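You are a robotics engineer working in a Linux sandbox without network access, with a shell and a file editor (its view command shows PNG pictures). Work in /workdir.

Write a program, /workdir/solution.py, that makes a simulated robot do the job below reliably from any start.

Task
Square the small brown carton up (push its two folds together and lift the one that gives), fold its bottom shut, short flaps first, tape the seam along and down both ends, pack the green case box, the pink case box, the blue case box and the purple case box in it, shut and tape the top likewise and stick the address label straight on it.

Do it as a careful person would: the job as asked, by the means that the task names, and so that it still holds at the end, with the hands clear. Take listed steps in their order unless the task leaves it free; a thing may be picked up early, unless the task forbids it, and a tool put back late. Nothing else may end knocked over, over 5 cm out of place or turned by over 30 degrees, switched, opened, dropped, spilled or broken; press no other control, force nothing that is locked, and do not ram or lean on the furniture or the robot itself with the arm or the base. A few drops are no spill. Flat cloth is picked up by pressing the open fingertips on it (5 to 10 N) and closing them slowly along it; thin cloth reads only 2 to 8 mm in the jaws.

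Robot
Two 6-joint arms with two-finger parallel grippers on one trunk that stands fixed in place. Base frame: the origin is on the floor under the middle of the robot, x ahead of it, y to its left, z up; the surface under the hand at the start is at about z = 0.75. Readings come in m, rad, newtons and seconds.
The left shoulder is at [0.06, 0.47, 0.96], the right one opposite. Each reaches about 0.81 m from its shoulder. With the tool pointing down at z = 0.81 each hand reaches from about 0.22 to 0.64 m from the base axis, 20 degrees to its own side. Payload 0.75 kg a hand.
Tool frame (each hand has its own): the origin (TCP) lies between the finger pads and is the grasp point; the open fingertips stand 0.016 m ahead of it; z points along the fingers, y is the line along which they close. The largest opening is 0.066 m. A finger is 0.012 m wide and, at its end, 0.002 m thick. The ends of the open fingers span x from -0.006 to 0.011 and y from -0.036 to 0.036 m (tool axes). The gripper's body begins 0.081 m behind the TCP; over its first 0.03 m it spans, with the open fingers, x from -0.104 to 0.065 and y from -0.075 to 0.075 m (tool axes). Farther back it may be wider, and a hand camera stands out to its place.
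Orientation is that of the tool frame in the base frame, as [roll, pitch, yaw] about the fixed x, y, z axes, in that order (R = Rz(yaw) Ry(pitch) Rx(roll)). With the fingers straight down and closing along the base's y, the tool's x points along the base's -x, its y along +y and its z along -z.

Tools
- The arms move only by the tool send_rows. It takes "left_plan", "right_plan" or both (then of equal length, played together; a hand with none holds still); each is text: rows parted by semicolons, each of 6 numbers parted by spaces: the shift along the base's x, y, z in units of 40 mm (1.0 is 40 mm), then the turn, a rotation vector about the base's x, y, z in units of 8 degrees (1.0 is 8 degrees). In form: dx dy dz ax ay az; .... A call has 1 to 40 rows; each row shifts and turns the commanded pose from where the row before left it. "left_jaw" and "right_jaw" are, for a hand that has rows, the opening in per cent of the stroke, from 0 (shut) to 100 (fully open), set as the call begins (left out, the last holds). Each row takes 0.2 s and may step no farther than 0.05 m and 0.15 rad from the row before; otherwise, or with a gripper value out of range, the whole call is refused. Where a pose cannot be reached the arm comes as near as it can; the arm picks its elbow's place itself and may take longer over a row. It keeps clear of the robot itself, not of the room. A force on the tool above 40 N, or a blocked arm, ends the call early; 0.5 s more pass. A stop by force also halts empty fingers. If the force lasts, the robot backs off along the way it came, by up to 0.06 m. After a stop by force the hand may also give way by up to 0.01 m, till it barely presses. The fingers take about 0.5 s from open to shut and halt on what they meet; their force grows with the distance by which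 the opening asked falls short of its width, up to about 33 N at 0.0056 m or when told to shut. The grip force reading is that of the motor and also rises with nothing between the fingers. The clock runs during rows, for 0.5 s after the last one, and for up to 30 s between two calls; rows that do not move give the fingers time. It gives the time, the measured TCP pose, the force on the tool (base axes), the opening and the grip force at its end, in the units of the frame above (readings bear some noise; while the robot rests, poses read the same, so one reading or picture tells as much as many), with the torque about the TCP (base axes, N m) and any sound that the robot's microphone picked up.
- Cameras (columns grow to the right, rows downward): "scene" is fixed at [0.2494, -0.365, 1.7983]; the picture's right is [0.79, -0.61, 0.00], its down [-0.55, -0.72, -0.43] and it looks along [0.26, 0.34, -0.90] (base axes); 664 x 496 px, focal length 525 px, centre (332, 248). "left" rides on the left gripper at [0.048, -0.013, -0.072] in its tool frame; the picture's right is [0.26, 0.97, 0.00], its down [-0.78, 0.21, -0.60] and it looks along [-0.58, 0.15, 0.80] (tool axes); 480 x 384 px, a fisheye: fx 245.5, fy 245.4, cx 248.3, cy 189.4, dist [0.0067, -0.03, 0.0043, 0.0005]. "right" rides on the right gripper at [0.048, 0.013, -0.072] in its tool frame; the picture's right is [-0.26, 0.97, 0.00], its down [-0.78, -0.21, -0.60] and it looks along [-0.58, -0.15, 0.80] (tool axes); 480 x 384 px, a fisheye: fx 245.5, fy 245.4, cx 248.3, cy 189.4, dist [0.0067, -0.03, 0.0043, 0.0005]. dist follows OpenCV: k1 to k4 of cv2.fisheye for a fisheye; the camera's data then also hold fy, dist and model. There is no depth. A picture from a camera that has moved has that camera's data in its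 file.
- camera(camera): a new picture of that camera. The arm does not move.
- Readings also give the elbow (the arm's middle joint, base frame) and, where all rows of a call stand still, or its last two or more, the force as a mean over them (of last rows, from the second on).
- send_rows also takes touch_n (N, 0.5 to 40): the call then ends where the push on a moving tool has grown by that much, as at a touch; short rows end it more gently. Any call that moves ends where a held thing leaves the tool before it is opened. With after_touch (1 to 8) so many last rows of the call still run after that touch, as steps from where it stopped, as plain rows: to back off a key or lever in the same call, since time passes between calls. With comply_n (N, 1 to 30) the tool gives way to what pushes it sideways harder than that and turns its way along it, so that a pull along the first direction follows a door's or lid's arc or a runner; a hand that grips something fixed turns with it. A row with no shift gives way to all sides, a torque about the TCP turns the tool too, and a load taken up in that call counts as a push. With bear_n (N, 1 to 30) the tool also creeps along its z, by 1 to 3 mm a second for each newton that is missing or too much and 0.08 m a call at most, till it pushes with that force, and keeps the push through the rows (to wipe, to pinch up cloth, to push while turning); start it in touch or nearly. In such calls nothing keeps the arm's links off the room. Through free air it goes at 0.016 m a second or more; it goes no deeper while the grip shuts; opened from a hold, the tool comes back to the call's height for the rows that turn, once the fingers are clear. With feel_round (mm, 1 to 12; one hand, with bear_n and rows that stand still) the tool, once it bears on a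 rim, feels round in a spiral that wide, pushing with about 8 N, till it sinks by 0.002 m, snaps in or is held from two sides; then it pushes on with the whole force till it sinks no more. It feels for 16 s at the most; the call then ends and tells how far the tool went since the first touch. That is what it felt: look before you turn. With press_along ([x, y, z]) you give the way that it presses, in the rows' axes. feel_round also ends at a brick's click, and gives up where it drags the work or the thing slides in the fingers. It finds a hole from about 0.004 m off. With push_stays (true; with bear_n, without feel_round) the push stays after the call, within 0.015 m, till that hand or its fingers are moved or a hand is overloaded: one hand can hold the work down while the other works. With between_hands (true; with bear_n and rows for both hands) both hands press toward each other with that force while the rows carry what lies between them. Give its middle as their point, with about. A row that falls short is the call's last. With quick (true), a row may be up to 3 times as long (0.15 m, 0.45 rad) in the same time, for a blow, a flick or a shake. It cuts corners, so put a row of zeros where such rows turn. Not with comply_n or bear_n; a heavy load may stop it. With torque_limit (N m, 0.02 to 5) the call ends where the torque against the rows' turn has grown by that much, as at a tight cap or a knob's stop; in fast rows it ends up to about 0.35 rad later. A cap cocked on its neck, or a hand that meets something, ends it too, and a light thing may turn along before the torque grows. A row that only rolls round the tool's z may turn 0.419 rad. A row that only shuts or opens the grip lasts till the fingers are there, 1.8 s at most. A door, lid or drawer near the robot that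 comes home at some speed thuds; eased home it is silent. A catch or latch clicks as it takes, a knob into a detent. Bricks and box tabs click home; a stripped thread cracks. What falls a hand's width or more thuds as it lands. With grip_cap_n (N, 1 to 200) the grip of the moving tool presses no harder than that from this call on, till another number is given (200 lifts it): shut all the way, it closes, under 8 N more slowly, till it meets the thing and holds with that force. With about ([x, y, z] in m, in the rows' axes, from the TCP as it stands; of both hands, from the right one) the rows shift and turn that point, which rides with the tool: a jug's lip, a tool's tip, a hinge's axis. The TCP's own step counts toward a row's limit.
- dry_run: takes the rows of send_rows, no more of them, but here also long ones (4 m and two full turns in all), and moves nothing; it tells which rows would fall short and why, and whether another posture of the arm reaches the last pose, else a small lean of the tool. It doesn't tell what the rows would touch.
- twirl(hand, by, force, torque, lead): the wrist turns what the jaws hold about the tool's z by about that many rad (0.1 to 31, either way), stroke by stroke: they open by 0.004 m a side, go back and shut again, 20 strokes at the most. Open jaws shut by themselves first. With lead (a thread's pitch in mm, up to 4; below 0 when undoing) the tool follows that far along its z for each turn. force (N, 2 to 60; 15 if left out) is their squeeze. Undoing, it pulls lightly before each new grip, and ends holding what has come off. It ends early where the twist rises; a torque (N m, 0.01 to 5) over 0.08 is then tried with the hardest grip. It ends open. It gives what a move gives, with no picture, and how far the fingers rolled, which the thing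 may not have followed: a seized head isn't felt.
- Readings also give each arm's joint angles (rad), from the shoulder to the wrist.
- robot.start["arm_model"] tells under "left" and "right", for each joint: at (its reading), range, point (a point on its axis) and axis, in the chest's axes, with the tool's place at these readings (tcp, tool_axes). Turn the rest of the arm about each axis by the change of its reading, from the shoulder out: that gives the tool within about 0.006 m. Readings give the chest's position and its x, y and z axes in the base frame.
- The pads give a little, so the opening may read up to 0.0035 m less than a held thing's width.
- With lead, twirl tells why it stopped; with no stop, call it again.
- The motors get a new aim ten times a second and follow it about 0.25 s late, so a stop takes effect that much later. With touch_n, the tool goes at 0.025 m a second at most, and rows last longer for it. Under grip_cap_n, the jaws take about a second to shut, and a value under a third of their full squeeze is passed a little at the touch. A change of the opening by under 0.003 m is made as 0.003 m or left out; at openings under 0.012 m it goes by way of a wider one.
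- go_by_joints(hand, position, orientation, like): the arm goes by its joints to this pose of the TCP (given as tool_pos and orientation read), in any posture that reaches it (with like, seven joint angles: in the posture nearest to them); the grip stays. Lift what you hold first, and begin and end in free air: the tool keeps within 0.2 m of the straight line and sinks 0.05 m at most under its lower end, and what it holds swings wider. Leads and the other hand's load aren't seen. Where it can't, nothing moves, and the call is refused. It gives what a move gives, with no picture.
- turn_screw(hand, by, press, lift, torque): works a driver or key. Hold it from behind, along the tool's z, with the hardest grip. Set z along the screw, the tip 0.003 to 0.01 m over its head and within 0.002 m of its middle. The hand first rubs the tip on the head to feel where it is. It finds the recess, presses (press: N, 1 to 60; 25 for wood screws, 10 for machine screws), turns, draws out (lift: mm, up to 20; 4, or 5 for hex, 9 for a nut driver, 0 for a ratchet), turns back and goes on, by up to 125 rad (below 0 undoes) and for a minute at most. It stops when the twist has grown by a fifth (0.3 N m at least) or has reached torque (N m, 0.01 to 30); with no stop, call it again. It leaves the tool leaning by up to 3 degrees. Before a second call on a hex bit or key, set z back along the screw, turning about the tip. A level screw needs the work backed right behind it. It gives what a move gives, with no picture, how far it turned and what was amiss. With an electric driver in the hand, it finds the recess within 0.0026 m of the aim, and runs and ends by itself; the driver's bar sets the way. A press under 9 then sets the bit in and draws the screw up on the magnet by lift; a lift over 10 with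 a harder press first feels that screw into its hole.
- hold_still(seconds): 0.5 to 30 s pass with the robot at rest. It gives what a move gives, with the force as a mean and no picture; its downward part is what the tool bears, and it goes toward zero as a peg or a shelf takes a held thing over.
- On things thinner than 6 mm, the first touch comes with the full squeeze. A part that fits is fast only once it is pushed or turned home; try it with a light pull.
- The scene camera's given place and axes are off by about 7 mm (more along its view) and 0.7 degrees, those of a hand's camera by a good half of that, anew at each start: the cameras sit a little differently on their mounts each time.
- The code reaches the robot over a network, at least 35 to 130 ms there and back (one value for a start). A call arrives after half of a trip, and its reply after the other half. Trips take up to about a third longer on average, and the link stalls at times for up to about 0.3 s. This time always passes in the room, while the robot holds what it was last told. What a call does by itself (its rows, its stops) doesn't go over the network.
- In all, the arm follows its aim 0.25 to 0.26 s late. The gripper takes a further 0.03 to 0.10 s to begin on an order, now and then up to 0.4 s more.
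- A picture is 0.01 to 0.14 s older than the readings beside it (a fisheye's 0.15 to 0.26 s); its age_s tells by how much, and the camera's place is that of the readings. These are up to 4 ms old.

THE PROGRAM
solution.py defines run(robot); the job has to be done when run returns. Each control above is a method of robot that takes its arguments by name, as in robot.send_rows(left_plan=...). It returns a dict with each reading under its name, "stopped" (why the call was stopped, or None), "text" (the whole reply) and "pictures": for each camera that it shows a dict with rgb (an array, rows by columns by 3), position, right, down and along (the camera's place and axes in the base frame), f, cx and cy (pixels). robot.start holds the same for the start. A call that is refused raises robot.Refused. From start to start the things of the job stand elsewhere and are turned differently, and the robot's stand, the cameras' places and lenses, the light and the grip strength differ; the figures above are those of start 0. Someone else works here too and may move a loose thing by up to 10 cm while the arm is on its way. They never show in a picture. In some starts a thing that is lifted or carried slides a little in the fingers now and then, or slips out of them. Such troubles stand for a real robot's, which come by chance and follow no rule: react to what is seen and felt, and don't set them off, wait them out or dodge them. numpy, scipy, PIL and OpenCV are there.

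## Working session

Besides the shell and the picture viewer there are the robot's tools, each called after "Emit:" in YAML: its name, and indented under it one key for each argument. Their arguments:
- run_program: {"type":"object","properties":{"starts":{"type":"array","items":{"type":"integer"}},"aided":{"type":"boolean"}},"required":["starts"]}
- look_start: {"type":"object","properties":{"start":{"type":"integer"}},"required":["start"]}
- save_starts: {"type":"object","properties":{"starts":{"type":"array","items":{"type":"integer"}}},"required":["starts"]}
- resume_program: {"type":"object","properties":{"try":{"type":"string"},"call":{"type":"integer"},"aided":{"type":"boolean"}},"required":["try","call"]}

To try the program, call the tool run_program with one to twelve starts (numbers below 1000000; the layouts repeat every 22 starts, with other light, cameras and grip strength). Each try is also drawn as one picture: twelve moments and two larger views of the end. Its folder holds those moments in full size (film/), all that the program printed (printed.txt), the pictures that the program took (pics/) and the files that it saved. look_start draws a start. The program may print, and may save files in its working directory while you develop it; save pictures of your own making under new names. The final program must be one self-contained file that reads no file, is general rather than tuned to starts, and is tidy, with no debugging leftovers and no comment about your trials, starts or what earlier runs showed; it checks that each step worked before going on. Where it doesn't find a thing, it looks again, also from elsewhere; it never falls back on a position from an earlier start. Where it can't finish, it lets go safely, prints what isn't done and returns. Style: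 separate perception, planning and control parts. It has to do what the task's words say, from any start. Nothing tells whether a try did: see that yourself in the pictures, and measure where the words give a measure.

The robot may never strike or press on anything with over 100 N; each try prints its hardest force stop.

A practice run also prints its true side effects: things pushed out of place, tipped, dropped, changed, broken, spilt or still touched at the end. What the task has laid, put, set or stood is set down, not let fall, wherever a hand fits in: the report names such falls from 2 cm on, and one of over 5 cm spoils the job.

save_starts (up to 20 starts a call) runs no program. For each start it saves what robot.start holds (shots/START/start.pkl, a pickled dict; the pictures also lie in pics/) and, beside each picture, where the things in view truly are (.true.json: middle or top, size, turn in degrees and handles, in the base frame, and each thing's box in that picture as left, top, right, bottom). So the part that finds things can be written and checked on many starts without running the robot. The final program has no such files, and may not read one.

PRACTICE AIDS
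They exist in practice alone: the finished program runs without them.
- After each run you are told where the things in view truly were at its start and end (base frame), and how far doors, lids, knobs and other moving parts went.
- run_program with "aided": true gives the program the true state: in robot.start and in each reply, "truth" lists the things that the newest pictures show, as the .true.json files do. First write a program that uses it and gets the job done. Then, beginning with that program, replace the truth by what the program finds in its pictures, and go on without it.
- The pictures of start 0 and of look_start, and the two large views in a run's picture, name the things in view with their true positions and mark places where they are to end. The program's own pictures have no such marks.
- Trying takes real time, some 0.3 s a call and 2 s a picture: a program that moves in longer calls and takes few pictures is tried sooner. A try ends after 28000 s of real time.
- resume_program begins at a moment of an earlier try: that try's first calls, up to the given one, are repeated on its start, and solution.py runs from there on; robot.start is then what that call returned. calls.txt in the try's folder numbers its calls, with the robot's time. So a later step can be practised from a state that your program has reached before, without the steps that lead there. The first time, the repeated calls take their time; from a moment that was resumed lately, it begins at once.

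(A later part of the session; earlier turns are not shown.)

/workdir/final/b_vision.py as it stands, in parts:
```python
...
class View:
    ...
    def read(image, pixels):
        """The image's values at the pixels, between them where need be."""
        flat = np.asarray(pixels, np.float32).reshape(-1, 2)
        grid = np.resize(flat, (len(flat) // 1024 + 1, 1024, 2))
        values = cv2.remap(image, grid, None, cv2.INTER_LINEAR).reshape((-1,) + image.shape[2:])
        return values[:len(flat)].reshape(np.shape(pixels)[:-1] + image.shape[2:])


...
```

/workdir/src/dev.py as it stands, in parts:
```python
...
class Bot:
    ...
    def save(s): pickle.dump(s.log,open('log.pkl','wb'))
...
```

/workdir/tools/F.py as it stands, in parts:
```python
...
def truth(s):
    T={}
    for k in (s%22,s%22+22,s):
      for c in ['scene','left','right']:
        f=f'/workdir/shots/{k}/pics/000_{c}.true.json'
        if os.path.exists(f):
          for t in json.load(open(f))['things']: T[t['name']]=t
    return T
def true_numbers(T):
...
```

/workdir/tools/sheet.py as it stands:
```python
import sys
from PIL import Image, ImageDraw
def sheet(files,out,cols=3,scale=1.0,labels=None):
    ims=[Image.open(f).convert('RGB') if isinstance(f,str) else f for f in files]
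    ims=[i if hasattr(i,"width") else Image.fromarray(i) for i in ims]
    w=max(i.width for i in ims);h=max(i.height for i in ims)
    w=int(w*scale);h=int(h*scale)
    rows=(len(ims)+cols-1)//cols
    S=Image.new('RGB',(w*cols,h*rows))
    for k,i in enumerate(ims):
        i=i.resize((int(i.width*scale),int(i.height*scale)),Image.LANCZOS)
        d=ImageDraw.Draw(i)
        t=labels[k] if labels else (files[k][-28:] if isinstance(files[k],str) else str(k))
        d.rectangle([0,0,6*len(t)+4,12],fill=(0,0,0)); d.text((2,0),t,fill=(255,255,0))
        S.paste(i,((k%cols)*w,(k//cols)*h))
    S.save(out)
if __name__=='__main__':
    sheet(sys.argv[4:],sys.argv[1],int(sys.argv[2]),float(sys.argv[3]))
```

```bash
cd /workdir; cat src/dev.py; echo -----; tail -n 75 runs/017*/solution.py 2>/dev/null | head -90; echo ----; cat exp/e10.py; echo ----; cat exp/e13.py
```

```text
import json,pickle
from PIL import Image
np.set_printoptions(precision=4,suppress=True,linewidth=160)
class Bot:
    def __init__(s,robot):
        s.r=robot; s.last=robot.start; s.cmd={h:s.pose(h) for h in SIDE}; s.log=[]; s.n=0; s.truth={}
        s.take(robot.start,'start')
    def take(s,r,tag=''):
        if 'left_tool_pos' in r: s.last=r
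        t=r.get('truth')
        if t:
            for x in (t['things'] if isinstance(t,dict) else t): s.truth[x['name']]=x
        s.log.append((tag,{k:v for k,v in r.items()},{h:s.cmd[h] for h in SIDE}))
    def pose(s,h):
        return np.array(s.last[h+'_tool_pos'],float),Rot.from_euler('xyz',s.last[h+'_orientation']).as_matrix()
    def q(s,h): return np.delete(np.array(s.last[h+'_joint angles']),2)
    def move(s,left=None,right=None,v=0.02,w=0.1,n=None,hold=0,tag='',**kw):
        """left/right: (p,R) or list of them"""
        g={h:([t] if isinstance(t,tuple) else t) for h,t in (('left',left),('right',right)) if t is not None}
        K=max(len(t) for t in g.values()) ; rows={h:[] for h in g}; cur={h:s.cmd[h] for h in g}
        for k in range(K):
            st={}
            for h in g:
                p,R=g[h][min(k,len(g[h])-1)]; p=cur[h][0] if p is None else np.array(p,float); R=cur[h][1] if R is None else R
                st[h]=(p-cur[h][0],rotvec(R@cur[h][1].T)); cur[h]=(p,R)
            m=n or max(1,max(math.ceil(max(np.linalg.norm(a)/v,np.linalg.norm(b)/w)-1e-6) for a,b in st.values()))
            for h in g: rows[h]+=[np.r_[st[h][0]/m/0.04,st[h][1]/m/D(8)]]*m
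        for h in g: rows[h]+=[np.zeros(6)]*hold
        N=len(rows[h])
        for i in range(0,N,40):
            a={h+'_plan':'; '.join(' '.join('%.5f'%x for x in r) for r in rows[h][i:i+40]) for h in g}
            r=s.r.send_rows(**a,**kw)
            if r['stopped']: break
        for h in g: s.cmd[h]=cur[h]
        s.take(r,tag)
        if r['stopped']:
            print('  STOP',r['stopped'])
            for h in g: s.cmd[h]=s.pose(h)
        s.show(tag,list(g))
        return r
    def show(s,tag,hs=SIDE):
        if tag.startswith('_'): return
        o='%-6s #%d t%.0f'%(tag,len(s.log)-1,s.last['time_s'])
        I=lambda v:' '.join('%d'%round(x) for x in v)
        for h in hs:
            p,R=s.pose(h)
            o+=' | %s %s e(%s) r(%s) F(%s) g%.1f'%(h[0].upper(),I(p*1e3),I((p-s.cmd[h][0])*1e3),I(np.degrees(rotvec(R@s.cmd[h][1].T))),I(s.last[h+'_contact_force']),s.last[h+'_finger_gap']*1e3)
        print(o,s.last.get('heard',''))
    def cam(s,c,tag=''):
        r=s.r.camera(camera=c); s.take(r,tag); return r['pictures'][c]
    def save(s): pickle.dump(s.log,open('log.pkl','wb'))
DOWN=frame([0,0,-1],y=[0,1,0])
def at(tip,R,off=(0,0,0.016)): return (np.array(tip,float)-R@np.array(off),R)
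def settle(b,tag='settle',**t):
    a={}
    for h,(p,R) in t.items():
        m,Rm=b.pose(h); a[h]=(b.cmd[h][0]+(p-m),R@Rm.T@b.cmd[h][1])
    return b.move(tag=tag,**a)
def tr(b,tag='',cam='scene',only=None):
    r=b.r.camera(camera=cam); b.take(r,tag); out=[]
    for t in r.get('truth',[]):
        n=t['name'].replace('small brown carton','C')
        if n=='C': out.append('C %s y%d t%d'%(t['centre'],t['yaw'],t['tilt']))
        elif n=='C inside': out.append('in %s y%d'%(t['top'],t['yaw']))
        elif 'now' in t: out.append('%s %d'%(''.join(w[:2] for w in n.split()[1:3]),t['now']))
        elif 'gun' in n: out.append('gun %s y%d t%d'%(t['centre'],t['yaw'],t['tilt']))
    print('  T',tag,'; '.join(o for o in sorted(out) if not o.endswith(' 0') and not o.startswith('bawa') and (only is None or o.startswith(only))))

def shift(b,tag='',left=None,right=None,**kw):
    a={h:(b.cmd[h][0]+np.array(d,float)/1e3,None) for h,d in (('left',left),('right',right)) if d is not None}
    return b.move(tag=tag,**a,**kw)
def resume(b,run,n):
    L=pickle.load(open('/workdir/runs/%s/log.pkl'%run,'rb')); b.cmd=dict(L[n][2])

BETA=D(45)
GF=frame([math.sin(BETA),0,-math.cos(BETA)],y=[0,1,0])
def gunpose(roller,s,al):
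    s=unit(s); Z=np.array([0,0,1.]); gx=-(math.cos(D(al))*s+math.sin(D(al))*Z); gz=np.cross(Z,s)
    G=np.column_stack([gx,np.cross(gz,gx),gz])
    return (np.array(roller)+G@[-0.18,0.0335,0],G@GF)
def grabgun(b,c,yaw):
    G=rz(D(yaw)); o=np.array(c)+G@[0.1415,-0.0505,0]
    R=G@frame([math.sin(D(42)),0,-math.cos(D(42))],y=[0,1,0]); p=o+G@[-0.18,0.0335,0.0]
    t=(p-R[:,2]*0.04+[0,0,0.03],R); b.move(right=t,v=0.04,w=0.14,right_jaw=70,tag='_'); settle(b,'_',right=t)
    t=(p,R); b.move(right=t,v=0.015,tag='_'); settle(b,'_',right=t)
    b.move(right=(None,None),n=4,right_jaw=0,tag='grip')
    shift(b,'_',None,[0,0,200],n=10)
def carton(b,cam='scene',tag=''):
    tr(b,tag,cam); t=b.truth['small brown carton inside']; R=rz(D(t['yaw']+90))
    return np.array(t['top'])+R@[0.045,0,0]-[0,0,0.088],R
def between(a,b,n):
    w=rotvec(b[1]@a[1].T)
    return [(a[0]+(b[0]-a[0])*k/n,Rot.from_rotvec(w*k/n).as_matrix()@a[1]) for k in range(1,n+1)]
def follow(h,q,path):
    out=[]
    for p,R in path:
        S=ik(h,p,R)
        if not S: return None
        n=min(S,key=lambda s:np.abs(s-q).sum())
        if np.abs(n-q).max()>0.45: return None
        q=n; out.append(q)
    return out
def reach(b,tag='_',tol=0.002,v=0.03,w=0.13,jaws={},**t):
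    b.move(tag='_',v=v,w=w,**t,**{h+'_jaw':j for h,j in jaws.items()})
    for i in range(3):
        if all(np.linalg.norm(b.pose(h)[0]-t[h][0])<tol for h in t): break
        settle(b,'_',**t)
    b.show(tag,list(t))
def wall(b,cam='scene'):
    r=b.r.camera(camera=cam); b.take(r); T={t['name'][19:]:t for t in r.get('truth',[]) if 'carton' in t['name']}
    th=[T[k]['now'] for k in ('left wall','right wall') if k in T]+[180-T[k]['now'] for k in ('back wall',) if k in T]
    c=T.get('',{}); i=T.get('inside',{})
    print('   th',th[:1],'C',c.get('centre'),c.get('yaw'),c.get('tilt'),'in',i.get('top'),i.get('yaw'),' '.join('%s%d'%(k[0]+k.split()[1][0],t['now']) for k,t in T.items() if 'flap' in k and abs(t['now'])>2))
    return th[0] if th else None
KJ=np.array([170,200,350,70,300,20.])
def jac(h,q):
    p,R,P,A=fk(h,q,True)
    return np.array([np.r_[np.cross(a,p-o),a] for o,a in zip(P,A)]).T
def pushing(b,h,pose,F):
    q=min(ik(h,*pose),key=lambda s:np.abs(s-b.q(h)).sum())
    return fk(h,q+jac(h,q)[:3].T@np.array(F,float)/KJ)
def tipof(b,h):
    p,R=b.pose(h); return p+R[:,2]*0.016
X,Y,Z=np.eye(3)
def sol(h,pose):
    S=[s for s in ik(h,*pose) if s[4]>0]
    return S[0] if S else None
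def margin(h,path):
    Q=[sol(h,p) for p in path]
    if any(q is None for q in Q): return -1
    Q=np.array(Q)
    if len(Q)>1 and np.abs(np.diff(Q,axis=0)).max()>1.2: return -0.5
    return min((Q-QMIN).min(),(QMAX-Q).min(),Q[:,4].min())
def travel(b,tag='_',jaws={},**t):
    Q={}
    for h,ps in t.items():
        Q[h]=[min(ik(h,*b.cmd[h]) or [b.q(h)],key=lambda s:np.abs(s-b.q(h)).sum())]+[sol(h,p) for p in ([ps] if isinstance(ps,tuple) else ps)]
    K=max(len(q) for q in Q.values()); P={h:[] for h in t}
    for k in range(1,K):
        e={h:(Q[h][min(k-1,len(Q[h])-1)],Q[h][min(k,len(Q[h])-1)]) for h in t}
        n=max(2,max(math.ceil(max(np.abs(c-a).max()/0.12,np.linalg.norm(fk(h,c)[0]-fk(h,a)[0])/0.03)) for h,(a,c) in e.items()))
        for h,(a,c) in e.items(): P[h]+=[fk(h,a+(c-a)*i/n) for i in range(1,n+1)]
    b.move(tag=tag,v=0.045,w=0.145,**P,**{h+'_jaw':j for h,j in jaws.items()})
def box_truth(b,cam='scene'):
    """frame of the squared carton: centre, columns u (to left wall), w (front to back), t (bottom to top)"""
    r=b.r.camera(camera=cam); b.take(r); T={t['name'][19:]:t for t in r.get('truth',[]) if 'carton' in t['name']}
    A=[];B=[]
    for n,t in T.items():
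        if n.endswith('wall') or n=='':
            A.append({'':(0,-.087,0),'back wall':(0,.087,0),'left wall':(.122,0,0),'right wall':(-.122,0,0)}[n]); B.append(t['centre'])
        if n.endswith('flap'):
            s,e=n.split()[:2]; e=1 if e=='top' else -1
            A.append({'front':(0,-.087,.0505*e),'back':(0,.087,.0505*e),'left':(.122,0,.047*e),'right':(-.122,0,.047*e)}[s]); B.append(t['pivot'])
    A=np.array(A);B=np.array(B); R=Rot.align_vectors(B-B.mean(0),A-A.mean(0))[0].as_matrix(); c=B.mean(0)-R@A.mean(0)
    th=[T[k]['now'] for k in ('left wall','right wall') if k in T]+[180-T[k]['now'] for k in ('back wall',) if k in T]
    print('   K',np.round(c*1e3).astype(int),'psi %.0f'%math.degrees(math.atan2(-R[0,0],R[1,0])),'t',np.round(R[:,2],2),'th',th[:1],' '.join('%s%d'%(k[0]+k.split()[1][0],t['now']) for k,t in sorted(T.items()) if 'flap' in k))
    return c,R
def kframe(psi,roll):
    """roll 0: lying on the front wall; 90: bottom up; -90: top up"""
    return rz(D(psi))@ry(D(roll))@np.column_stack([Y,Z,X])
def clasp(h,c,K,gap,sgn,tilt=0,off=(0,0)):
    u=K[:,0]*SIDE[h]; z=-u*math.cos(D(tilt))+K[:,2]*math.sin(D(tilt))
    return at(c+u*(0.1235+gap)+K[:,1]*off[0]+K[:,2]*off[1],frame(z,y=K[:,1]*sgn))
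# hand outline in tool axes (for clearance checks)
HULL=np.array([(x,y,z) for x in (-.025,.025) for y in (-.075,.075) for z in (-.07,-.10)]+[(.065,y,z) for y in (-.025,.025) for z in (-.07,-.095)]+[(-.11,y,z) for y in (-.03,.03) for z in (-.10,-.145)]+[(x,y,-.2) for x in (-.03,.03) for y in (-.03,.03)])
def lowest(pose): return (pose[0]+HULL@pose[1].T)[:,2].min()
def chains(h,path):
    """joint paths that follow the poses, each with its margin"""
    out=[]
    for q in ik(h,*path[0]):
        Q=[q]
        for p in path[1:]:
            S=ik(h,*p)
            if not S: Q=None; break
            n=min(S,key=lambda s:np.abs(s-Q[-1]).sum())
            if np.abs(n-Q[-1]).max()>1.0: Q=None; break
            Q.append(n)
        if Q is not None:
            Q=np.array(Q); out.append((min((Q-QMIN).min(),(QMAX-Q).min(),np.abs(Q[:,4]).min()),Q))
    return sorted(out,key=lambda t:-t[0])
def best(h,path):
    c=chains(h,path); return c[0] if c else (-1,None)
def clasp2(h,c,K,gap,gam,tilt,off=(0,0)):
    u=K[:,0]*SIDE[h]; y=K[:,1]*math.cos(D(gam))+K[:,2]*math.sin(D(gam)); R=frame(-u,y=y)@ry(D(tilt))
    return at(c+u*(0.1235+gap)+K[:,1]*off[0]+K[:,2]*off[1],R,(0.004*np.sign(tilt)*0,0,0.016))
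def goq(b,h,q,tag='_'):
    p,R=fk(h,q)
    r=b.r.go_by_joints(hand=h,position=list(map(float,p)),orientation=list(map(float,Rot.from_matrix(R).as_euler('xyz'))),like=list(map(float,np.insert(q,2,0))))
    b.cmd[h]=(p,R); b.take(r,tag)
    if r['stopped']: print('  STOP',r['stopped']); b.cmd[h]=b.pose(h)
    b.show(tag,[h])
def travelq(b,tag='_',jaws={},**t):
    Q={h:[min(ik(h,*b.cmd[h]) or [b.q(h)],key=lambda s:np.abs(s-b.q(h)).sum())]+(list(q) if isinstance(q,list) else [q]) for h,q in t.items()}
    K=max(len(q) for q in Q.values()); P={h:[] for h in t}
    for k in range(1,K):
        e={h:(Q[h][min(k-1,len(Q[h])-1)],Q[h][min(k,len(Q[h])-1)]) for h in t}
        n=max(2,max(math.ceil(max(np.abs(c-a).max()/0.12,np.linalg.norm(fk(h,c)[0]-fk(h,a)[0])/0.03)) for h,(a,c) in e.items()))
        for h,(a,c) in e.items(): P[h]+=[fk(h,a+(c-a)*i/n) for i in range(1,n+1)]
    b.move(tag=tag,v=0.045,w=0.145,**P,**{h+'_jaw':j for h,j in jaws.items()})
def stand_frame(b,cam='scene'):
    c,K=box_truth(b,cam); s=unit([K[0,0],K[1,0],0]); return c,s,np.cross(Z,s)
def choose(h,make,opts):
    r=[(best(h,make(o)),o) for o in opts]; (m,Q),o=max(r,key=lambda t:t[0][0]); return m,Q,o
def low(hd,tip,pit,rho=0,sg=-1,half=0.0):
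    """hand that points along the level direction hd, pitched down; rho rolls the line from the lower to the upper tip up from hd x Z"""
    z=hd*math.cos(D(pit))-Z*math.sin(D(pit)); up=Z*math.cos(D(pit))+hd*math.sin(D(pit))
    y=np.cross(hd,Z)*math.cos(D(rho))+up*math.sin(D(rho))
    return at(tip,frame(z,y=sg*y),(0,-sg*half,.016))
def near(h,pose,q): return min(ik(h,*pose),key=lambda s:np.abs(s-q).sum())
def servo(b,tag='_',gain=0.8,cap=0.045,off=None,again=0,**paths):
    """follows waypoints; what the arm falls short is added to the next command"""
    kw={k:paths.pop(k) for k in list(paths) if k not in SIDE}
    paths={h:([p] if isinstance(p,tuple) else p) for h,p in paths.items()}
    off=off if off is not None else {}
    K=max(len(p) for p in paths.values())
    for k in range(K+again):
        T={h:p[min(k,len(p)-1)] for h,p in paths.items()}; a={}
        for h,(p,R) in T.items():
            o,w=off.get(h,(np.zeros(3),np.zeros(3))); a[h]=(p+o,Rot.from_rotvec(w).as_matrix()@R)
        r=b.move(tag='_',**a,**kw)
        if r['stopped']: return off
        for h,(p,R) in T.items():
            o,w=off.get(h,(np.zeros(3),np.zeros(3))); m,Rm=b.pose(h); o=o+gain*(p-m); w=w+gain*rotvec(R@Rm.T)
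            off[h]=(o*min(1,cap/np.linalg.norm(o)),w*min(1,0.2/np.linalg.norm(w)))
    if not tag.startswith('_'):
        I=lambda v:' '.join('%d'%round(x) for x in v)
        print('%-6s #%d t%.0f'%(tag,len(b.log)-1,b.last['time_s']),*('| %s err(%s) off(%s) F(%s) g%.0f'%(h[0].upper(),I((b.pose(h)[0]-T[h][0])*1e3),I(off[h][0]*1e3),I(b.last[h+'_contact_force']),b.last[h+'_finger_gap']*1e3) for h in T))
    return off
def gun_truth(b,G0,cam='scene',show=True):
    """true gun frame (roller, axes) and the same in the right tool's frame"""
    from scipy.optimize import least_squares
    r=b.r.camera(camera=cam); b.take(r); t=[t for t in r.get('truth',[]) if 'gun' in t['name']]
    if not t or 'handles' not in t[0]: print('   gun not seen',t); return None
    t=t[0]; v=unit(np.array(t['handles'][0])-t['centre'])
    def res(w):
        G=Rot.from_rotvec(w).as_matrix()@G0
        return np.r_[G@unit([-93.5,-17,0])-v,math.acos(min(1,G[2,2]))-D(t['tilt']),0.5*math.hypot(G[0,0],G[1,0])*wrap(math.atan2(G[1,0],G[0,0])-D(t['yaw'])),0.01*w]
    G=Rot.from_rotvec(least_squares(res,np.zeros(3)).x).as_matrix()@G0; o=np.array(t['centre'])+G@[0.1415,-0.0505,0]
    p,R=b.pose('right'); Gt=R.T@G; ot=R.T@(o-p)
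    if show: print('   gun roller',np.round(o*1e3).astype(int),'al %.0f tilt %d'%(math.degrees(math.asin(-G[2,0])),t['tilt']),'| in tool',np.round(ot*1e3).astype(int),'swing %.0f nod %.0f roll %.0f'%(math.degrees(math.atan2(-Gt[0,0],Gt[2,0])),math.degrees(math.asin(Gt[1,0])),math.degrees(math.asin(Gt[1,2]))),[x['name'] for x in r['truth'] if 'tape' in x['name'] and 'gun' not in x['name']])
    return o,G,ot,Gt
def gunaxes(s,al):
    gx=-(math.cos(D(al))*s+math.sin(D(al))*Z); gz=np.cross(Z,s)
    return np.column_stack([gx,np.cross(gz,gx),gz])
def holding(roller,G,ot,Gt):
    R=G@Gt.T; return (roller-R@ot,R)
-----
    G=np.column_stack([gx,np.cross(gz,gx),gz])
    return (np.array(roller)+G@[-0.18,0.0335,0],G@GF)
def grabgun(b,c,yaw):
    G=rz(D(yaw)); o=np.array(c)+G@[0.1415,-0.0505,0]
    R=G@frame([math.sin(D(42)),0,-math.cos(D(42))],y=[0,1,0]); p=o+G@[-0.18,0.0335,0.0]
    t=(p-R[:,2]*0.04+[0,0,0.03],R); b.move(right=t,v=0.04,w=0.14,right_jaw=70,tag='_'); settle(b,'_',right=t)
    t=(p,R); b.move(right=t,v=0.015,tag='_'); settle(b,'_',right=t)
    b.move(right=(None,None),n=4,right_jaw=0,tag='grip')
    shift(b,'_',None,[0,0,200],n=10)
def carton(b,cam='scene',tag=''):
    tr(b,tag,cam); t=b.truth['small brown carton inside']; R=rz(D(t['yaw']+90))
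    return np.array(t['top'])+R@[0.045,0,0]-[0,0,0.088],R
def between(a,b,n):
    w=rotvec(b[1]@a[1].T)
    return [(a[0]+(b[0]-a[0])*k/n,Rot.from_rotvec(w*k/n).as_matrix()@a[1]) for k in range(1,n+1)]
def follow(h,q,path):
    out=[]
    for p,R in path:
        S=ik(h,p,R)
        if not S: return None
        n=min(S,key=lambda s:np.abs(s-q).sum())
        if np.abs(n-q).max()>0.45: return None
        q=n; out.append(q)
    return out
def reach(b,tag='_',tol=0.002,v=0.03,w=0.13,jaws={},**t):
    b.move(tag='_',v=v,w=w,**t,**{h+'_jaw':j for h,j in jaws.items()})
    for i in range(3):
        if all(np.linalg.norm(b.pose(h)[0]-t[h][0])<tol for h in t): break
        settle(b,'_',**t)
    b.show(tag,list(t))
def wall(b,cam='scene'):
    r=b.r.camera(camera=cam); b.take(r); T={t['name'][19:]:t for t in r.get('truth',[]) if 'carton' in t['name']}
    th=[T[k]['now'] for k in ('left wall','right wall') if k in T]+[180-T[k]['now'] for k in ('back wall',) if k in T]
    c=T.get('',{}); i=T.get('inside',{})
    print('   th',th[:1],'C',c.get('centre'),c.get('yaw'),c.get('tilt'),'in',i.get('top'),i.get('yaw'),' '.join('%s%d'%(k[0]+k.split()[1][0],t['now']) for k,t in T.items() if 'flap' in k and abs(t['now'])>2))
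    return th[0] if th else None
KJ=np.array([170,200,350,70,300,20.])
def jac(h,q):
    p,R,P,A=fk(h,q,True)
    return np.array([np.r_[np.cross(a,p-o),a] for o,a in zip(P,A)]).T
def pushing(b,h,pose,F):
    q=min(ik(h,*pose),key=lambda s:np.abs(s-b.q(h)).sum())
    return fk(h,q+jac(h,q)[:3].T@np.array(F,float)/KJ)
def tipof(b,h):
    p,R=b.pose(h); return p+R[:,2]*0.016
def run(robot):
    b=Bot(robot)
    t=b.truth['small brown carton inside']; C=rz(D(t['yaw']+90)); o=np.array(t['top'])+C@[0.045,0,0]; o[2]=0.75
    P=lambda x,y,z:o+C@np.array([x,y,z]); Y=C[:,1]; Z=np.array([0,0,1.])
    RL=lambda l:C@frame([0.18,-math.sin(D(l)),-math.cos(D(l))],x=[0,1,0])
    RR=lambda l:C@frame([0,math.sin(D(l)),-math.cos(D(l))],x=[0,-1,0])
    b.move(left=at(P(0,0.131,0.05),RL(24)),right=at(P(0,-0.302,0.05),RR(5)),left_jaw=0,right_jaw=0,v=0.03,w=0.13,tag='_')
    reach(b,'_',left=at(P(0,0.131,0.014),RL(24)),right=at(P(0,-0.302,0.014),RR(5)),v=0.015)
    shift(b,'_',[0,0,-19],[0,0,-15],n=5)
    tl=b.pose('left')[0]; z0=b.pose('right')[0][2]
    def R_(th,lean,sh=0,u=0.012):
        return at(P(0,-0.12-sh-0.17*math.cos(D(th))+0.003,0.007+0.17*math.sin(D(th))),RR(lean),(-0.006-u*0.287,0,0.016-u))
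    def L_(sh,lean=24,dz=0): return at(tl+RL(24)[:,2]*0.016-Y*sh+Z*dz,RL(lean))
    def go(th,F,lean=5,sh=0,down=0,dl=9,ll=24,dz=0,n=4,tag=None):
        b.move(left=pushing(b,'left',L_(sh,ll,dz),-Y*F-Z*dl),right=pushing(b,'right',R_(th,lean,sh),Y*F-Z*down),n=n,tag=tag or '_')
    go(2,4); go(2,10); go(14,12); go(14,18); go(14,22,tag='open'); wall(b)
    go(25,14); go(38,9,dl=4,tag='38'); wall(b)
    go(45,7,0,0.05,dl=-4,dz=0.004,n=8); go(55,6,-8,0.11,dl=-4,dz=0.004,ll=30,n=8,tag='55'); wall(b)
    go(65,5,-18,0.11,down=2,dl=0,ll=35,n=6); go(74,4,-25,0.11,down=6,dl=0,ll=38,n=6,tag='74'); wall(b)
    shift(b,'_',Y*25+Z*15,None,n=4); shift(b,'_',Y*60+Z*60,None,n=4); wall(b)
    b.move(left=([0.35,0.3,1.05],DOWN),v=0.04,tag='_')
    for th in (90,105,120,135,150):
        b.move(right=[pushing(b,'right',R_(a,-25,0.11),Y*3-Z*7) for a in (th-8,th)],n=4,tag='%d'%th); wall(b)
    b.cam('right')
    for th in (135,120,105):
        b.move(right=[R_(a,-25,0.11) for a in (th+8,th)],n=3,tag='%d'%th); wall(b)
    b.move(right=[R_(a,-25,0.11) for a in (90,80,70)],n=3,tag='70'); wall(b)
    shift(b,'_',None,-Y*30+Z*50,n=4); wall(b)
    robot.hold_still(seconds=15); wall(b)
    b.save()
----
def run(robot):
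    b=Bot(robot); resume(b,'017_start1',20)
    C=np.eye(3); o=np.array([0.481,-0.19,0.75])
    P=lambda x,y,z:o+C@np.array([x,y,z]); Y=C[:,1]; Z=np.array([0,0,1.])
    RL=lambda l:C@frame([0.18,-math.sin(D(l)),-math.cos(D(l))],x=[0,1,0])
    RR=lambda l:C@frame([0,math.sin(D(l)),-math.cos(D(l))],x=[0,-1,0])
    def R_(th,lean,dz=0,u=0.015):
        return at(P(0,-0.12-0.17*math.cos(D(th))+0.003,0.007+0.17*math.sin(D(th))+dz),RR(lean),(-0.006-u*0.287,0,0.016-u))
    tip=b.cmd['left'][0]+b.cmd['left'][1][:,2]*0.016
    b.move(left=at(tip+[0,-0.004,-0.003],RL(50)),right=pushing(b,'right',R_(78,-30,-0.008),Y*3-Z*3),n=6,tag='78'); wall(b)
    b.move(right=pushing(b,'right',R_(88,-32,-0.012),Y*3-Z*10),n=6,tag='88'); wall(b); b.cam('right')
    shift(b,'_',Y*25+Z*10,None,n=4); shift(b,'_',Y*40+Z*60,None,n=4); th=wall(b)
    b.move(left=([0.35,0.3,1.05],DOWN),v=0.04,tag='_')
    if th and th>70:
      for th in (105,120,135,150):
        b.move(right=[pushing(b,'right',R_(a,-32,-0.012),Y*3-Z*7) for a in (th-8,th)],n=4,tag='%d'%th); wall(b)
      b.cam('right')
      for th in (135,120,105):
        b.move(right=[R_(a,-30) for a in (th+8,th)],n=3,tag='%d'%th); wall(b)
      b.move(right=[R_(a,-20) for a in (90,80,70)],n=3,tag='70'); wall(b)
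      shift(b,'_',None,-Y*30+Z*50,n=4); wall(b)
      robot.hold_still(seconds=15); wall(b)
    b.save()
----
def run(robot):
    b=Bot(robot)
    b.move(right=(b.cmd['right'][0]+[0,-0.05,0.08],None),tag='_')
    c,K=box_truth(b); c1=np.array([0.44,-0.15,0.886]); psi=35
    PIN=np.array([0,.087,-.105]); FOOT=np.array([0,-.087,.1355])
    def hand(p,Kf,sg,extra=0): return (p,frame(Kf[:,2],y=sg*Kf[:,1])@rx(D(extra)*sg))
    K1=kframe(psi,90); foot1=c1+K1@FOOT
    def path(sg):
        p0=c+K@PIN; P=[]
        Kh=kframe(psi,52); ph=foot1+Kh@(PIN-FOOT)+Z*0.015
        for f in np.linspace(0,1,9): P.append(hand(p0+(ph-p0)*[f,f,min(1,f*1.2)],kframe(psi*f,52*f),sg,12*(1-f)))
        for r in np.linspace(52,90,7): Kf=kframe(psi,r); e=(r-52)/38; P.append(hand(foot1+Kf@(PIN-FOOT-[0,0.018*e,0])-Z*0.004,Kf,sg,-20*e))
        return P
    print([(sg,best('right',path(sg))[0],path(sg)[0][1][:,2]) for sg in (1,-1)])
    sg=max((1,-1),key=lambda s:best('right',path(s))[0]); P=path(sg); Q=best('right',P)[1]; print(np.degrees(Q[[0,8,-1]]).astype(int))
    pre=(P[0][0]-K[:,2]*0.065,P[0][1]); up=(pre[0]+Z*0.1,pre[1])
    travelq(b,jaws={'right':70},right=best('right',[P[0],pre,up])[1][-1])
    reach(b,'pre',right=pre); b.cam('right'); reach(b,'in',right=P[0])
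    b.move(right=(None,None),n=7,right_jaw=0,grip_cap_n=10,tag='grip'); box_truth(b)
    b.move(right=P[1:5],v=0.012,w=0.06,tag='lift'); box_truth(b)
    b.move(right=P[5:9],v=0.012,w=0.06,tag='hang'); box_truth(b)
    b.move(right=P[9:13],v=0.012,w=0.06,tag='arc'); box_truth(b)
    b.move(right=P[13:],v=0.012,w=0.06,tag='stand'); box_truth(b)
    b.move(right=(None,None),n=4,right_jaw=50,tag='open'); shift(b,'out',None,[0,0,60],n=4); box_truth(b); b.cam('right')
    b.save()
```

View /workdir/start0/pics/000_scene.png

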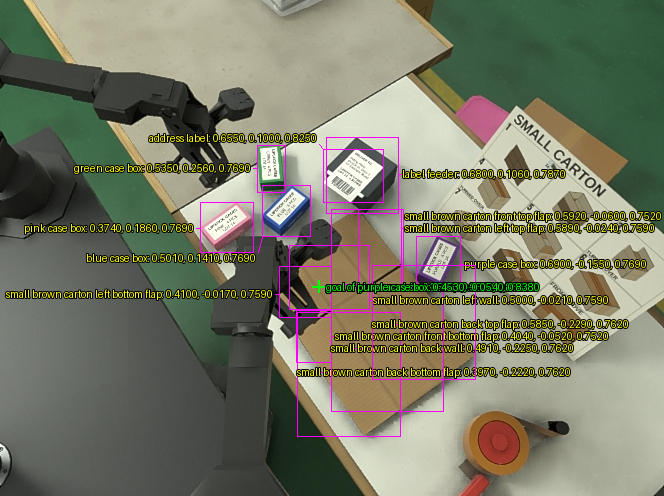

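```bash
cd /workdir; for f in e19 e24 e27 e28 e30 e36; do echo "---- $f"; cat exp/$f.py; done
```

```text
---- e19
def run(robot):
    b=Bot(robot); resume(b,'029_start1',12)
    c,s,n=stand_frame(b)
    P=lambda a,nn,z: c+s*a/1e3+n*nn/1e3+Z*(0.0505+z/1e3)
    def fork(a,r,z,p,rho,g,outer=False): return low(rz(D(-6))@-s,P(a,r-85,z),p,180-rho,1,(g/2e3+0.001)*(-1 if outer else 1))
    def hard(pose,F=20): return pushing(b,'left',pose,[0,0,-F])
    b.move(tag='_',right_jaw=0,right=low(s,P(-150,10,70),46),left_jaw=100,left=fork(170,40,100,32,15,66))
    goq(b,'left',[q for q in ik('left',*fork(170,40,100,32,15,66)) if q[4]<0][0])
    o=servo(b,'fork',again=1,left=fork(100,40,45,32,15,66),right=low(s,P(-95,10,35),46))
    servo(b,'_',off=o,v=0.01,left=[fork(94,40,20,30,15,66),fork(92,40,5,30,20,66)],right=[low(s,P(-92,10,z),46) for z in (15,3)])
    b.move(tag='down',v=0.01,left=hard(fork(92,40,-5,30,25,66)),right=pushing(b,'right',low(s,P(-92,10,-4),46),[0,0,-8])); box_truth(b)
    for tag,A in (('r60',[(35,40),(48,40),(60,41)]),('r90',[(75,42),(90,43)]),('r105',[(98,44),(105,45)])):
        b.move(tag=tag,w=0.07,left=[hard(fork(92,r,-5,30,q,66)) for q,r in A]); box_truth(b)
    for g in (56,46,40):
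        b.move(tag='g%d'%g,n=3,left_jaw=g/.66,left=hard(fork(92,45,-5,30,105,g))); box_truth(b)
    b.cam('left')
    def long(phi,out=0,dz=0,r=0.068):
        a=D(phi); return low(-n,c+Z*(0.0505+dz)+n*0.085-s*0.02+r*(-n*math.sin(a)+Z*math.cos(a))+(n*math.cos(a)+Z*math.sin(a))*(0.007+out),55)
    b.move(tag='_',right=[low(s,P(-94,10,25),46),low(s,P(-170,30,50),46),low(s,P(-170,120,80),50)]); box_truth(b)
    pre=long(0,0.025); q=[q for q in ik('right',*pre) if q[4]>0][0]
    travelq(b,jaws={'right':50},right=q); reach(b,'pre',right=pre)
    b.move(tag='45',v=0.01,right=[long(f) for f in (0,15,30,45)]); box_truth(b)
    b.move(tag='90',v=0.01,right=[long(f) for f in (60,75,88)]+[pushing(b,'right',long(88),[0,0,-15])]); box_truth(b); b.cam('right')
    b.save()
---- e24
def run(robot):
    b=Bot(robot); resume(b,'038_start1',4)
    c=np.array([0.462,-0.126,0.886]); s=rz(D(29.5))@Y; n=np.cross(Z,s)
    P=lambda a,nn,z: c+s*a/1e3+n*nn/1e3+Z*(0.0505+z/1e3)
    def fork(h,a,r,z,p,rho,g,outer=False):
        e=s*SIDE[h]; m=-n*SIDE[h]; tip=c+e*a/1e3+m*(0.085-r/1e3)+Z*(0.0505+z/1e3)
        return low(rz(D(-6*(h=='left')))@-e,tip,p,180-rho,1,(g/2e3+0.001)*(-1 if outer else 1))
    def onflap(sd,a,r,ph,gap=0):
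        t=3.5+gap; ph=D(ph)
        return P(a,sd*(85-r*math.sin(ph)+t*math.cos(ph)),r*math.cos(ph)+t*math.sin(ph))
    nrm=lambda sd,ph: -sd*n*math.cos(D(ph))-Z*math.sin(D(ph))
    R=lambda tip: low(rz(D(-30))@s,tip,50,180,1,0)
    L=lambda tip,p=50,g=56: low(rz(D(-8))@-s,tip+n*(g/2e3+0.002),p,180,1,0)
    b.move(tag='open',n=4,right_jaw=100,left_jaw=40/.66,left=pushing(b,'left',fork('left',92,46,-5,30,100,40),[0,0,-22]),right=fork('right',92,44,4,30,90,66))
    b.move(tag='out',v=0.02,right=[fork('right',120,44,8,30,80,66),fork('right',165,44,20,30,70,66),fork('right',165,30,90,35,60,66)])
    box_truth(b)
    b.move(tag='_',right_jaw=0,right=[R(onflap(1,-60,80,30,60))])
    o=servo(b,'pre',again=1,right=R(onflap(1,0,62,36,12)))
    b.move(tag='near',v=0.01,right=[pushing(b,'right',R(onflap(1,0,62,ph,2)),nrm(1,ph)*6) for ph in (39,50,60,70,80,90)]+[pushing(b,'right',R(onflap(1,0,62,90)),-Z*20)])
    box_truth(b)
    b.move(tag='open',n=4,left_jaw=100,left=fork('left',92,44,4,30,90,66))
    b.move(tag='out',v=0.02,left=[fork('left',120,44,8,30,80,66),fork('left',165,44,20,30,70,66),fork('left',165,30,90,35,60,66)])
    box_truth(b)
    b.move(tag='_',left_jaw=56/.66,left=[L(onflap(-1,120,90,35,50))])
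    o=servo(b,'pre',again=1,left=L(onflap(-1,80,60,40,12)))
    b.move(tag='far',v=0.01,left=[pushing(b,'left',L(onflap(-1,80,60,ph)),nrm(-1,ph)*6) for ph in (44,52,60,70,80,90)]+[pushing(b,'left',L(onflap(-1,80,60,90)),-Z*20)])
    box_truth(b)
    b.move(tag='low',left=[pushing(b,'left',L(onflap(-1,80,60,90),p),-Z*20) for p in (42,34,26)])
    shift(b,'_',None,[0,0,120],n=5,right_jaw=70)
    box_truth(b)
    b.save()
---- e27
def run(robot):
    b=Bot(robot); resume(b,'023_start1',21)
    c,s,n=stand_frame(b)
    pin=lambda c,psi,z: (c+rz(D(psi))@-X*0.087+Z*(0.0505+z),rz(D(psi))@frame([0,math.sin(D(15)),-math.cos(D(15))],y=-X))
    servo(b,'pin',again=1,right=[pin(c,30,0.115),pin(c,30,0.07)]); b.move(tag='_',right=(None,None),n=7,right_jaw=0,grip_cap_n=12)
    c1=np.array([0.43,-0.18,c[2]])
    servo(b,'slide',again=1,v=0.01,right=[pin(c+(c1-c)*f,30+16*f,0.076) for f in (0.33,0.66,1)])
    b.move(tag='_',right=(None,None),n=3,right_jaw=50,grip_cap_n=200); shift(b,'_',None,[0,0,60],n=4); shift(b,'_',None,[-40,-140,0],n=6)
    c,s,n=stand_frame(b)
    P=lambda a,nn,z: c+s*a/1e3+n*nn/1e3+Z*(0.0505+z/1e3)
    YAW={'left':0,'right':-14}
    def short(h,phi,out=0.0):
        e=s*SIDE[h]; a=D(phi); r=0.062
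        tip=c+Z*0.047+e*0.12+r*(-e*math.sin(a)+Z*math.cos(a))+(e*math.cos(a)+Z*math.sin(a))*(0.007+out)
        return low(rz(D(np.interp(phi,[0,30,70,85],[-28,-17,-5,0])*(h=='right')))@-e,tip,np.interp(phi,[0,90,140],[42,48,60]))
    def seq(f,args,**k): return {h:[f(h,*(a if isinstance(a,tuple) else (a,)),**k) for a in args] for h in SIDE}
    def fork(h,a,r,z,p,rho,g,F=0):
        e=s*SIDE[h]; m=-n*SIDE[h]; tip=c+e*a/1e3+m*(0.085-r/1e3)+Z*(0.0505+z/1e3)
        t=low(rz(D(YAW[h]))@-e,tip,p,180-rho,1,g/2e3+0.001)
        return pushing(b,h,t,[0,0,-F]) if F else t
    def jaws(g): return {h+'_jaw':g/.66 for h in SIDE}
    pre={h:short(h,0,0.02) for h in SIDE}
    travel(b,jaws={'left':0,'right':0},**{h:(pre[h][0]+s*SIDE[h]*0.005+Z*0.015,pre[h][1]) for h in SIDE}); reach(b,'pre',**pre)
    for tag,ph in (('70',(0,15,30,45,60,70)),('back',(50,30)),('150',(50,70,90,110,125,140,150))):
        b.move(tag='_',v=0.010,**seq(short,ph))
    box_truth(b); b.take(b.r.hold_still(seconds=10))
    b.move(tag='_',v=0.015,**seq(short,[120,100,80,(60,0.02),(40,0.04)]))
    c,s,n=stand_frame(b)
    b.move(tag='_',**jaws(66),**seq(fork,[(135,60,85,32,8,66)]))
    o=servo(b,'fork',again=1,**seq(fork,[(130,44,65,32,15,66),(100,42,45,32,15,66)]))
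    servo(b,'_',off=o,v=0.01,**seq(fork,[(94,42,20,30,15,66),(92,42,5,30,20,66)]))
    b.move(tag='down',v=0.01,**seq(fork,[(92,42,-5,30,25,66)],F=13)); box_truth(b)
    b.move(tag='r100',w=0.07,**seq(fork,[(92,r,-5,30,q,66) for q,r in ((35,42),(48,42),(60,43),(75,44),(90,45),(100,46))],F=13)); box_truth(b)
    for g in (56,48,40): b.move(tag='_',n=3,**jaws(g),**seq(fork,[(92,46,-5,30,100,g)],F=13))
    c,s,n=stand_frame(b)
    def onflap(sd,a,r,ph,gap=0):
        t=3.5+gap; ph=D(ph)
        return P(a,sd*(85-r*math.sin(ph)+t*math.cos(ph)),r*math.cos(ph)+t*math.sin(ph))
    nrm=lambda sd,ph: -sd*n*math.cos(D(ph))-Z*math.sin(D(ph))
    R=lambda tip: low(rz(D(-40))@s,tip,50,180,1,0)
    L=lambda tip,p=45,g=56: low(-s,tip+n*(g/2e3+0.002),p,180,1,0)
    b.move(tag='open',n=4,right_jaw=100,left=fork('left',92,46,-5,30,100,40,18),right=fork('right',92,44,4,30,90,66))
    b.move(tag='out',v=0.02,right=[fork('right',120,44,8,30,80,66),fork('right',150,44,20,30,70,66),R(P(-160,50,95))])
    box_truth(b)
    b.move(tag='_',right_jaw=0,right=[R(onflap(1,-60,80,25,60))])
    o=servo(b,'pre',again=1,right=R(onflap(1,0,62,28,12)))
    b.move(tag='near',v=0.01,right=[pushing(b,'right',R(onflap(1,0,62,ph,2)),nrm(1,ph)*6) for ph in (28,39,50,60,70,80,90)]+[pushing(b,'right',R(onflap(1,0,62,90)),-Z*14)])
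    box_truth(b)
    b.move(tag='open',n=4,left_jaw=100,left=fork('left',92,44,4,30,90,66))
    b.move(tag='out',v=0.02,left=[fork('left',120,44,8,30,80,66),fork('left',165,44,20,30,70,66),fork('left',165,30,90,35,60,66)])
    box_truth(b)
    b.move(tag='_',left_jaw=56/.66,left=[L(onflap(-1,120,90,30,50))])
    o=servo(b,'pre',again=1,left=L(onflap(-1,95,60,32,12)))
    b.move(tag='far',v=0.01,left=[pushing(b,'left',L(onflap(-1,95,60,ph),np.interp(ph,[44,90],[45,26])),nrm(-1,ph)*6) for ph in (32,44,52,60,70,80,90)]+[pushing(b,'left',L(onflap(-1,95,60,90),26),-Z*16)])
    box_truth(b)
    shift(b,'_',None,[0,0,120],n=5,right_jaw=70)
    box_truth(b)
    b.save()
---- e28
def run(robot):
    b=Bot(robot); resume(b,'043_start1',-1)
    c=np.array([0.431,-0.112,0.886]); s=rz(D(48))@Y; n=np.cross(Z,s)
    P=lambda a,nn,z: c+s*a/1e3+n*nn/1e3+Z*(0.054+z/1e3)
    G=rz(D(5)); o=np.array([0.499,-0.503,0.779])+G@[0.1415,-0.0505,0]; tau=41
    R=G@frame([math.sin(D(tau)),0,-math.cos(D(tau))],y=[0,-1,0]); mid=o+G@[-0.19,0.0335,0]
    deep=(0.029-0.005-0.006*math.sin(D(tau)))/math.cos(D(tau))-0.016; p=mid+R[:,2]*deep
    print([np.degrees(q).astype(int) for q in ik('right',p,R)])
    Q=[Q for m,Q in chains('right',[(p+Z*z,R) for z in (0,.03,.06,.09,.12)]) if Q[0,3]+Q[0,5]<0][0]; print(np.degrees(Q).astype(int)[::2].tolist())
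    b.move(tag='_',right=(np.array([0.42,-0.42,1.05]),None),right_jaw=70); goq(b,'right',Q[-1])
    servo(b,'at',again=2,right=[(p+Z*0.07,R),(p+Z*0.03,R),(p,R)]); b.cam('right')
    b.move(right=(None,None),n=4,right_jaw=0,tag='grip'); gun_truth(b,G)
    shift(b,'_',None,[0,0,140],n=8); gun_truth(b,G); b.take(b.r.hold_still(seconds=6))
    _,_,ot,Gt=gun_truth(b,G) or (0,0,R.T@(o-p),R.T@G); b.cam('right')
    k2=holding(P(-200,0,0),gunaxes(s,65),ot,Gt); q0=near('right',b.cmd['right'],b.q('right')); q1=sol('right',k2)
    def gunat(q): p,R=fk('right',q); G=R@Gt; return p+R@ot,G
    qm=q0+(q1-q0)*[0.1,0.4,0.4,0.55,0.75,0]; qm[5]=D(-90)-qm[3]
    for a,e in ((q0,qm),(qm,q1)):
        for f in (0,.33,.66): o,G=gunat(a+(e-a)*f); print(np.round(o*1e3),'al %.0f up %.2f gz %.2f'%(math.degrees(math.asin(-G[2,0])),G[2,1],G[2,2]))
    travelq(b,'up',right=qm); gun_truth(b,gunat(qm)[1]); b.cam('right')
    travelq(b,'toA',right=q1); print(np.degrees(b.q('right')).astype(int))
    gun_truth(b,gunaxes(s,65)); b.cam('right')
    b.save()
---- e30
def run(robot):
    b=Bot(robot); resume(b,'044_start1',-1)
    c=np.array([0.433,-0.111,0.886]); s=rz(D(48))@Y; n=np.cross(Z,s)
    P=lambda a,nn,z: c+s*a/1e3+n*nn/1e3+Z*(0.053+z/1e3)
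    _,_,ot,Gt=gun_truth(b,gunaxes(s,65),show=False)
    def gp(a,z,al,d=0): G=gunaxes(s,al); return holding(P(a,0,z)-G[:,1]*d/1e3,G,ot,Gt)
    off={}
    def go(a,z,al,d,**k):
        n0=len(b.log); servo(b,'_',off=off,right=gp(a,z,al,d),**k); h=[l[1].get('heard') for l in b.log[n0:] if l[1].get('heard')]; gap=b.last['right_finger_gap']; e=b.pose('right')[0]-gp(a,z,al,d)[0]
        g=gun_truth(b,gunaxes(s,al),show=False); T=b.truth; fl=[T['small brown carton %s bottom flap'%k]['now'] for k in ('front','back')]
        print('#%d'%n0,(a,z,al,d),'->',g and np.round([(g[0]-P(0,0,0))@e*1e3 for e in (s,n,Z)]).astype(int),g and 'al %.0f nod %.0f'%(math.degrees(math.asin(-g[1][2,0])),math.degrees(math.asin(g[3][1,0]))),'gap %.1f'%(gap*1e3),'e',np.round([e@u*1e3 for u in (s,n,Z)]).astype(int),h,fl,T['small brown carton inside']['top'][:2])
        return g
    g=go(-175,-48,78,0,again=1)
    if g: o,G,ot,Gt=g
    go(-150,-48,78,0,again=1)
    for x in ((-135,-48,82,15),(-135,-44,83,25),(-135,-40,84,35),(-135,-36,84,45),(-135,-15,78,45),(-133,3,72,45),(-122,11,66,45),(-100,12,64,45),(-78,12,62,45)):
        go(*x,gain=0,v=0.01)
    shift(b,'_',[0,0,70],n=6); shift(b,'_',[-10,30,20],n=3,left_jaw=0); go(-78,12,62,45,gain=0)
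    L=lambda z: low(rz(D(-50))@-s,P(20,-64,z+5),32,180,1,0)
    b.move(tag='_',left=[(b.cmd['left'][0]+[0.08,0.08,0],None),L(40)]); servo(b,'L',again=1,left=L(12))
    r=b.move(tag='press',left=(None,None),n=12,bear_n=12,press_along=[0,0,-1],push_stays=True); print(r['text'][:200])
    for x in ((-40,12,56,45),(0,12,52,45),(40,12,48,45),(80,12,44,45),(115,12,40,45),(130,6,36,40)):
        go(*x,gain=0,v=0.01)
    for x in ((128,-20,30,25),(120,-45,28,25),(120,-65,28,25)):
        go(*x,gain=0,v=0.01)
    for al in (40,50,60,70):
        go(128,-60,al,0,gain=0,v=0.01)
    go(175,-60,65,0,gain=0,v=0.01); go(200,20,60,0,gain=0,v=0.01)
    b.cam('left')
    b.save()
---- e36
def run(robot):
    b=Bot(robot); resume(b,'049_start1',12)
    c=np.array([0.4157,-0.1153,0.886]); s=rz(D(53))@Y; n=np.cross(Z,s)
    P=lambda a,nn,z: c+s*a/1e3+n*nn/1e3+Z*(0.053+z/1e3)
    G=gunaxes(s,38); Gt=b.cmd['right'][1].T@G; ot=np.array([.096,.04,.152])
    def gp(a,z,al,d=(0,0)): G=gunaxes(s,al); return holding(P(a-d[1],-5,z)-G[:,1]*d[0]/1e3,G,ot,Gt)
    def go(a,z,al,d=(0,0),**k):
        n0=len(b.log); b.move(tag='_',right=gp(a,z,al,d),v=0.01,**k); h=[l[1].get('heard') for l in b.log[n0:] if l[1].get('heard')]; gap=b.last['right_finger_gap']; e=b.pose('right')[0]-gp(a,z,al,d)[0]; F=np.array(b.last['right_contact_force'])
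        g=gun_truth(b,gunaxes(s,al),show=False); T=b.truth
        print('#%d'%n0,(a,z,al,d),'->',g and np.round([(g[0]-P(0,0,0))@e*1e3 for e in (s,n,Z)]).astype(int),g and 'al %.0f nod %.0f'%(math.degrees(math.asin(-g[1][2,0])),math.degrees(math.asin(g[3][1,0]))),'e',np.round([e@u*1e3 for u in (s,n,Z)]).astype(int),'F %.0f %.0f'%(F@s,F[2]),h,T['small brown carton']['centre'])
        return g
    b.move(tag='press',left=(None,None),n=8,bear_n=18,press_along=[0,0,-1],push_stays=True)
    for x in ((126,14,32,(15,0)),(134,24,28,(5,0)),(146,26,25),(146,16,25),(136,16,25),(124,16,25),(114,16,25),(114,6,25),(114,-6,25),(114,-18,25),(114,-30,25),(114,-42,25),(114,-10,22),(114,15,20),(114,-10,15),(114,-40,10)): go(*x)
    for a in (150,180,205,225): go(a,-30,25)
    b.cmd['left']=b.pose('left'); shift(b,'_',[0,0,70],n=4,left_jaw=100); b.move(tag='_',left=(np.array([0.45,0.15,1.02]),None))
    b.move(tag='_',right=[gp(170,50,30),gp(60,70,35),gp(-60,70,50)])
    travel(b,left=at(P(190,0,-10),frame(-s-Z*0.6,x=Z))); b.cam('left'); box_truth(b)
    b.save()
```

```bash
cd /workdir; cat > /tmp/lay.py <<'E'
exec(open('/workdir/tools/F.py').read())
import matplotlib; matplotlib.use('Agg'); import matplotlib.pyplot as plt
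fig,A=plt.subplots(6,4,figsize=(18,12.5))
for s,a in zip(range(22),A.ravel()):
    N=true_numbers(truth(s))
    for n,v in N.items():
        sh=BUILD[n](v)
        for p in sh.panels:
            P=np.array([p[0],p[0]+p[1],p[0]+p[1]+p[2],p[0]+p[2],p[0]])
            a.plot(-P[:,1],P[:,0],color={'carton':'brown','gun':'r','feeder':'k'}.get(n,n),lw=.6)
    a.set_xlim(-.62,.8); a.set_ylim(.2,.8); a.set_aspect('equal'); a.set_title(str(s),fontsize=9,pad=1); a.grid(alpha=.3); a.tick_params(labelsize=6)
plt.tight_layout(pad=.3); plt.savefig('/workdir/view/lay.png',dpi=90)
E
python3 /tmp/lay.py 2>&1 | tail -3
```

```text
    import matplotlib; matplotlib.use('Agg'); import matplotlib.pyplot as plt
    ^^^^^^^^^^^^^^^^^
ModuleNotFoundError: No module named 'matplotlib'
```

```bash
cd /workdir; cat > /tmp/lay.py <<'E'
exec(open('/workdir/tools/F.py').read())
COL={'carton':(150,100,40),'gun':(255,0,0),'feeder':(0,0,0),'green':(0,160,0),'pink':(255,100,180),'blue':(0,0,255),'purple':(140,0,200)}
T=[]
for s in range(24):
    im=np.full((170,390,3),255,np.uint8); f=lambda P:np.int32(np.column_stack([(0.56-P[:,1])*290,(0.80-P[:,0])*290])*8)
    for y in np.arange(-.7,.6,.1): cv2.polylines(im,[f(np.array([[.2,y],[.8,y]]))],0,(200,200,200) if abs(y)>.01 else (100,100,100),1,8,3)
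    for x in np.arange(.3,.8,.1): cv2.polylines(im,[f(np.array([[x,-.8],[x,.6]]))],0,(200,200,200),1,8,3)
    if s<22:
      for n,v in true_numbers(truth(s)).items():
        for p in BUILD[n](v).panels: cv2.polylines(im,[f(np.array([p[0],p[0]+p[1],p[0]+p[1]+p[2],p[0]+p[2]]))],1,COL[n],1,16,3)
    cv2.putText(im,str(s),(3,15),0,.5,(0,0,0)); im[:,-1]=0; im[-1]=0; T.append(im)
Image.fromarray(np.vstack([np.hstack(T[i:i+4]) for i in range(0,24,4)])).save('/workdir/view/lay.png')
E
python3 /tmp/lay.py 2>&1 | tail -3
```

```text
(no output)
```

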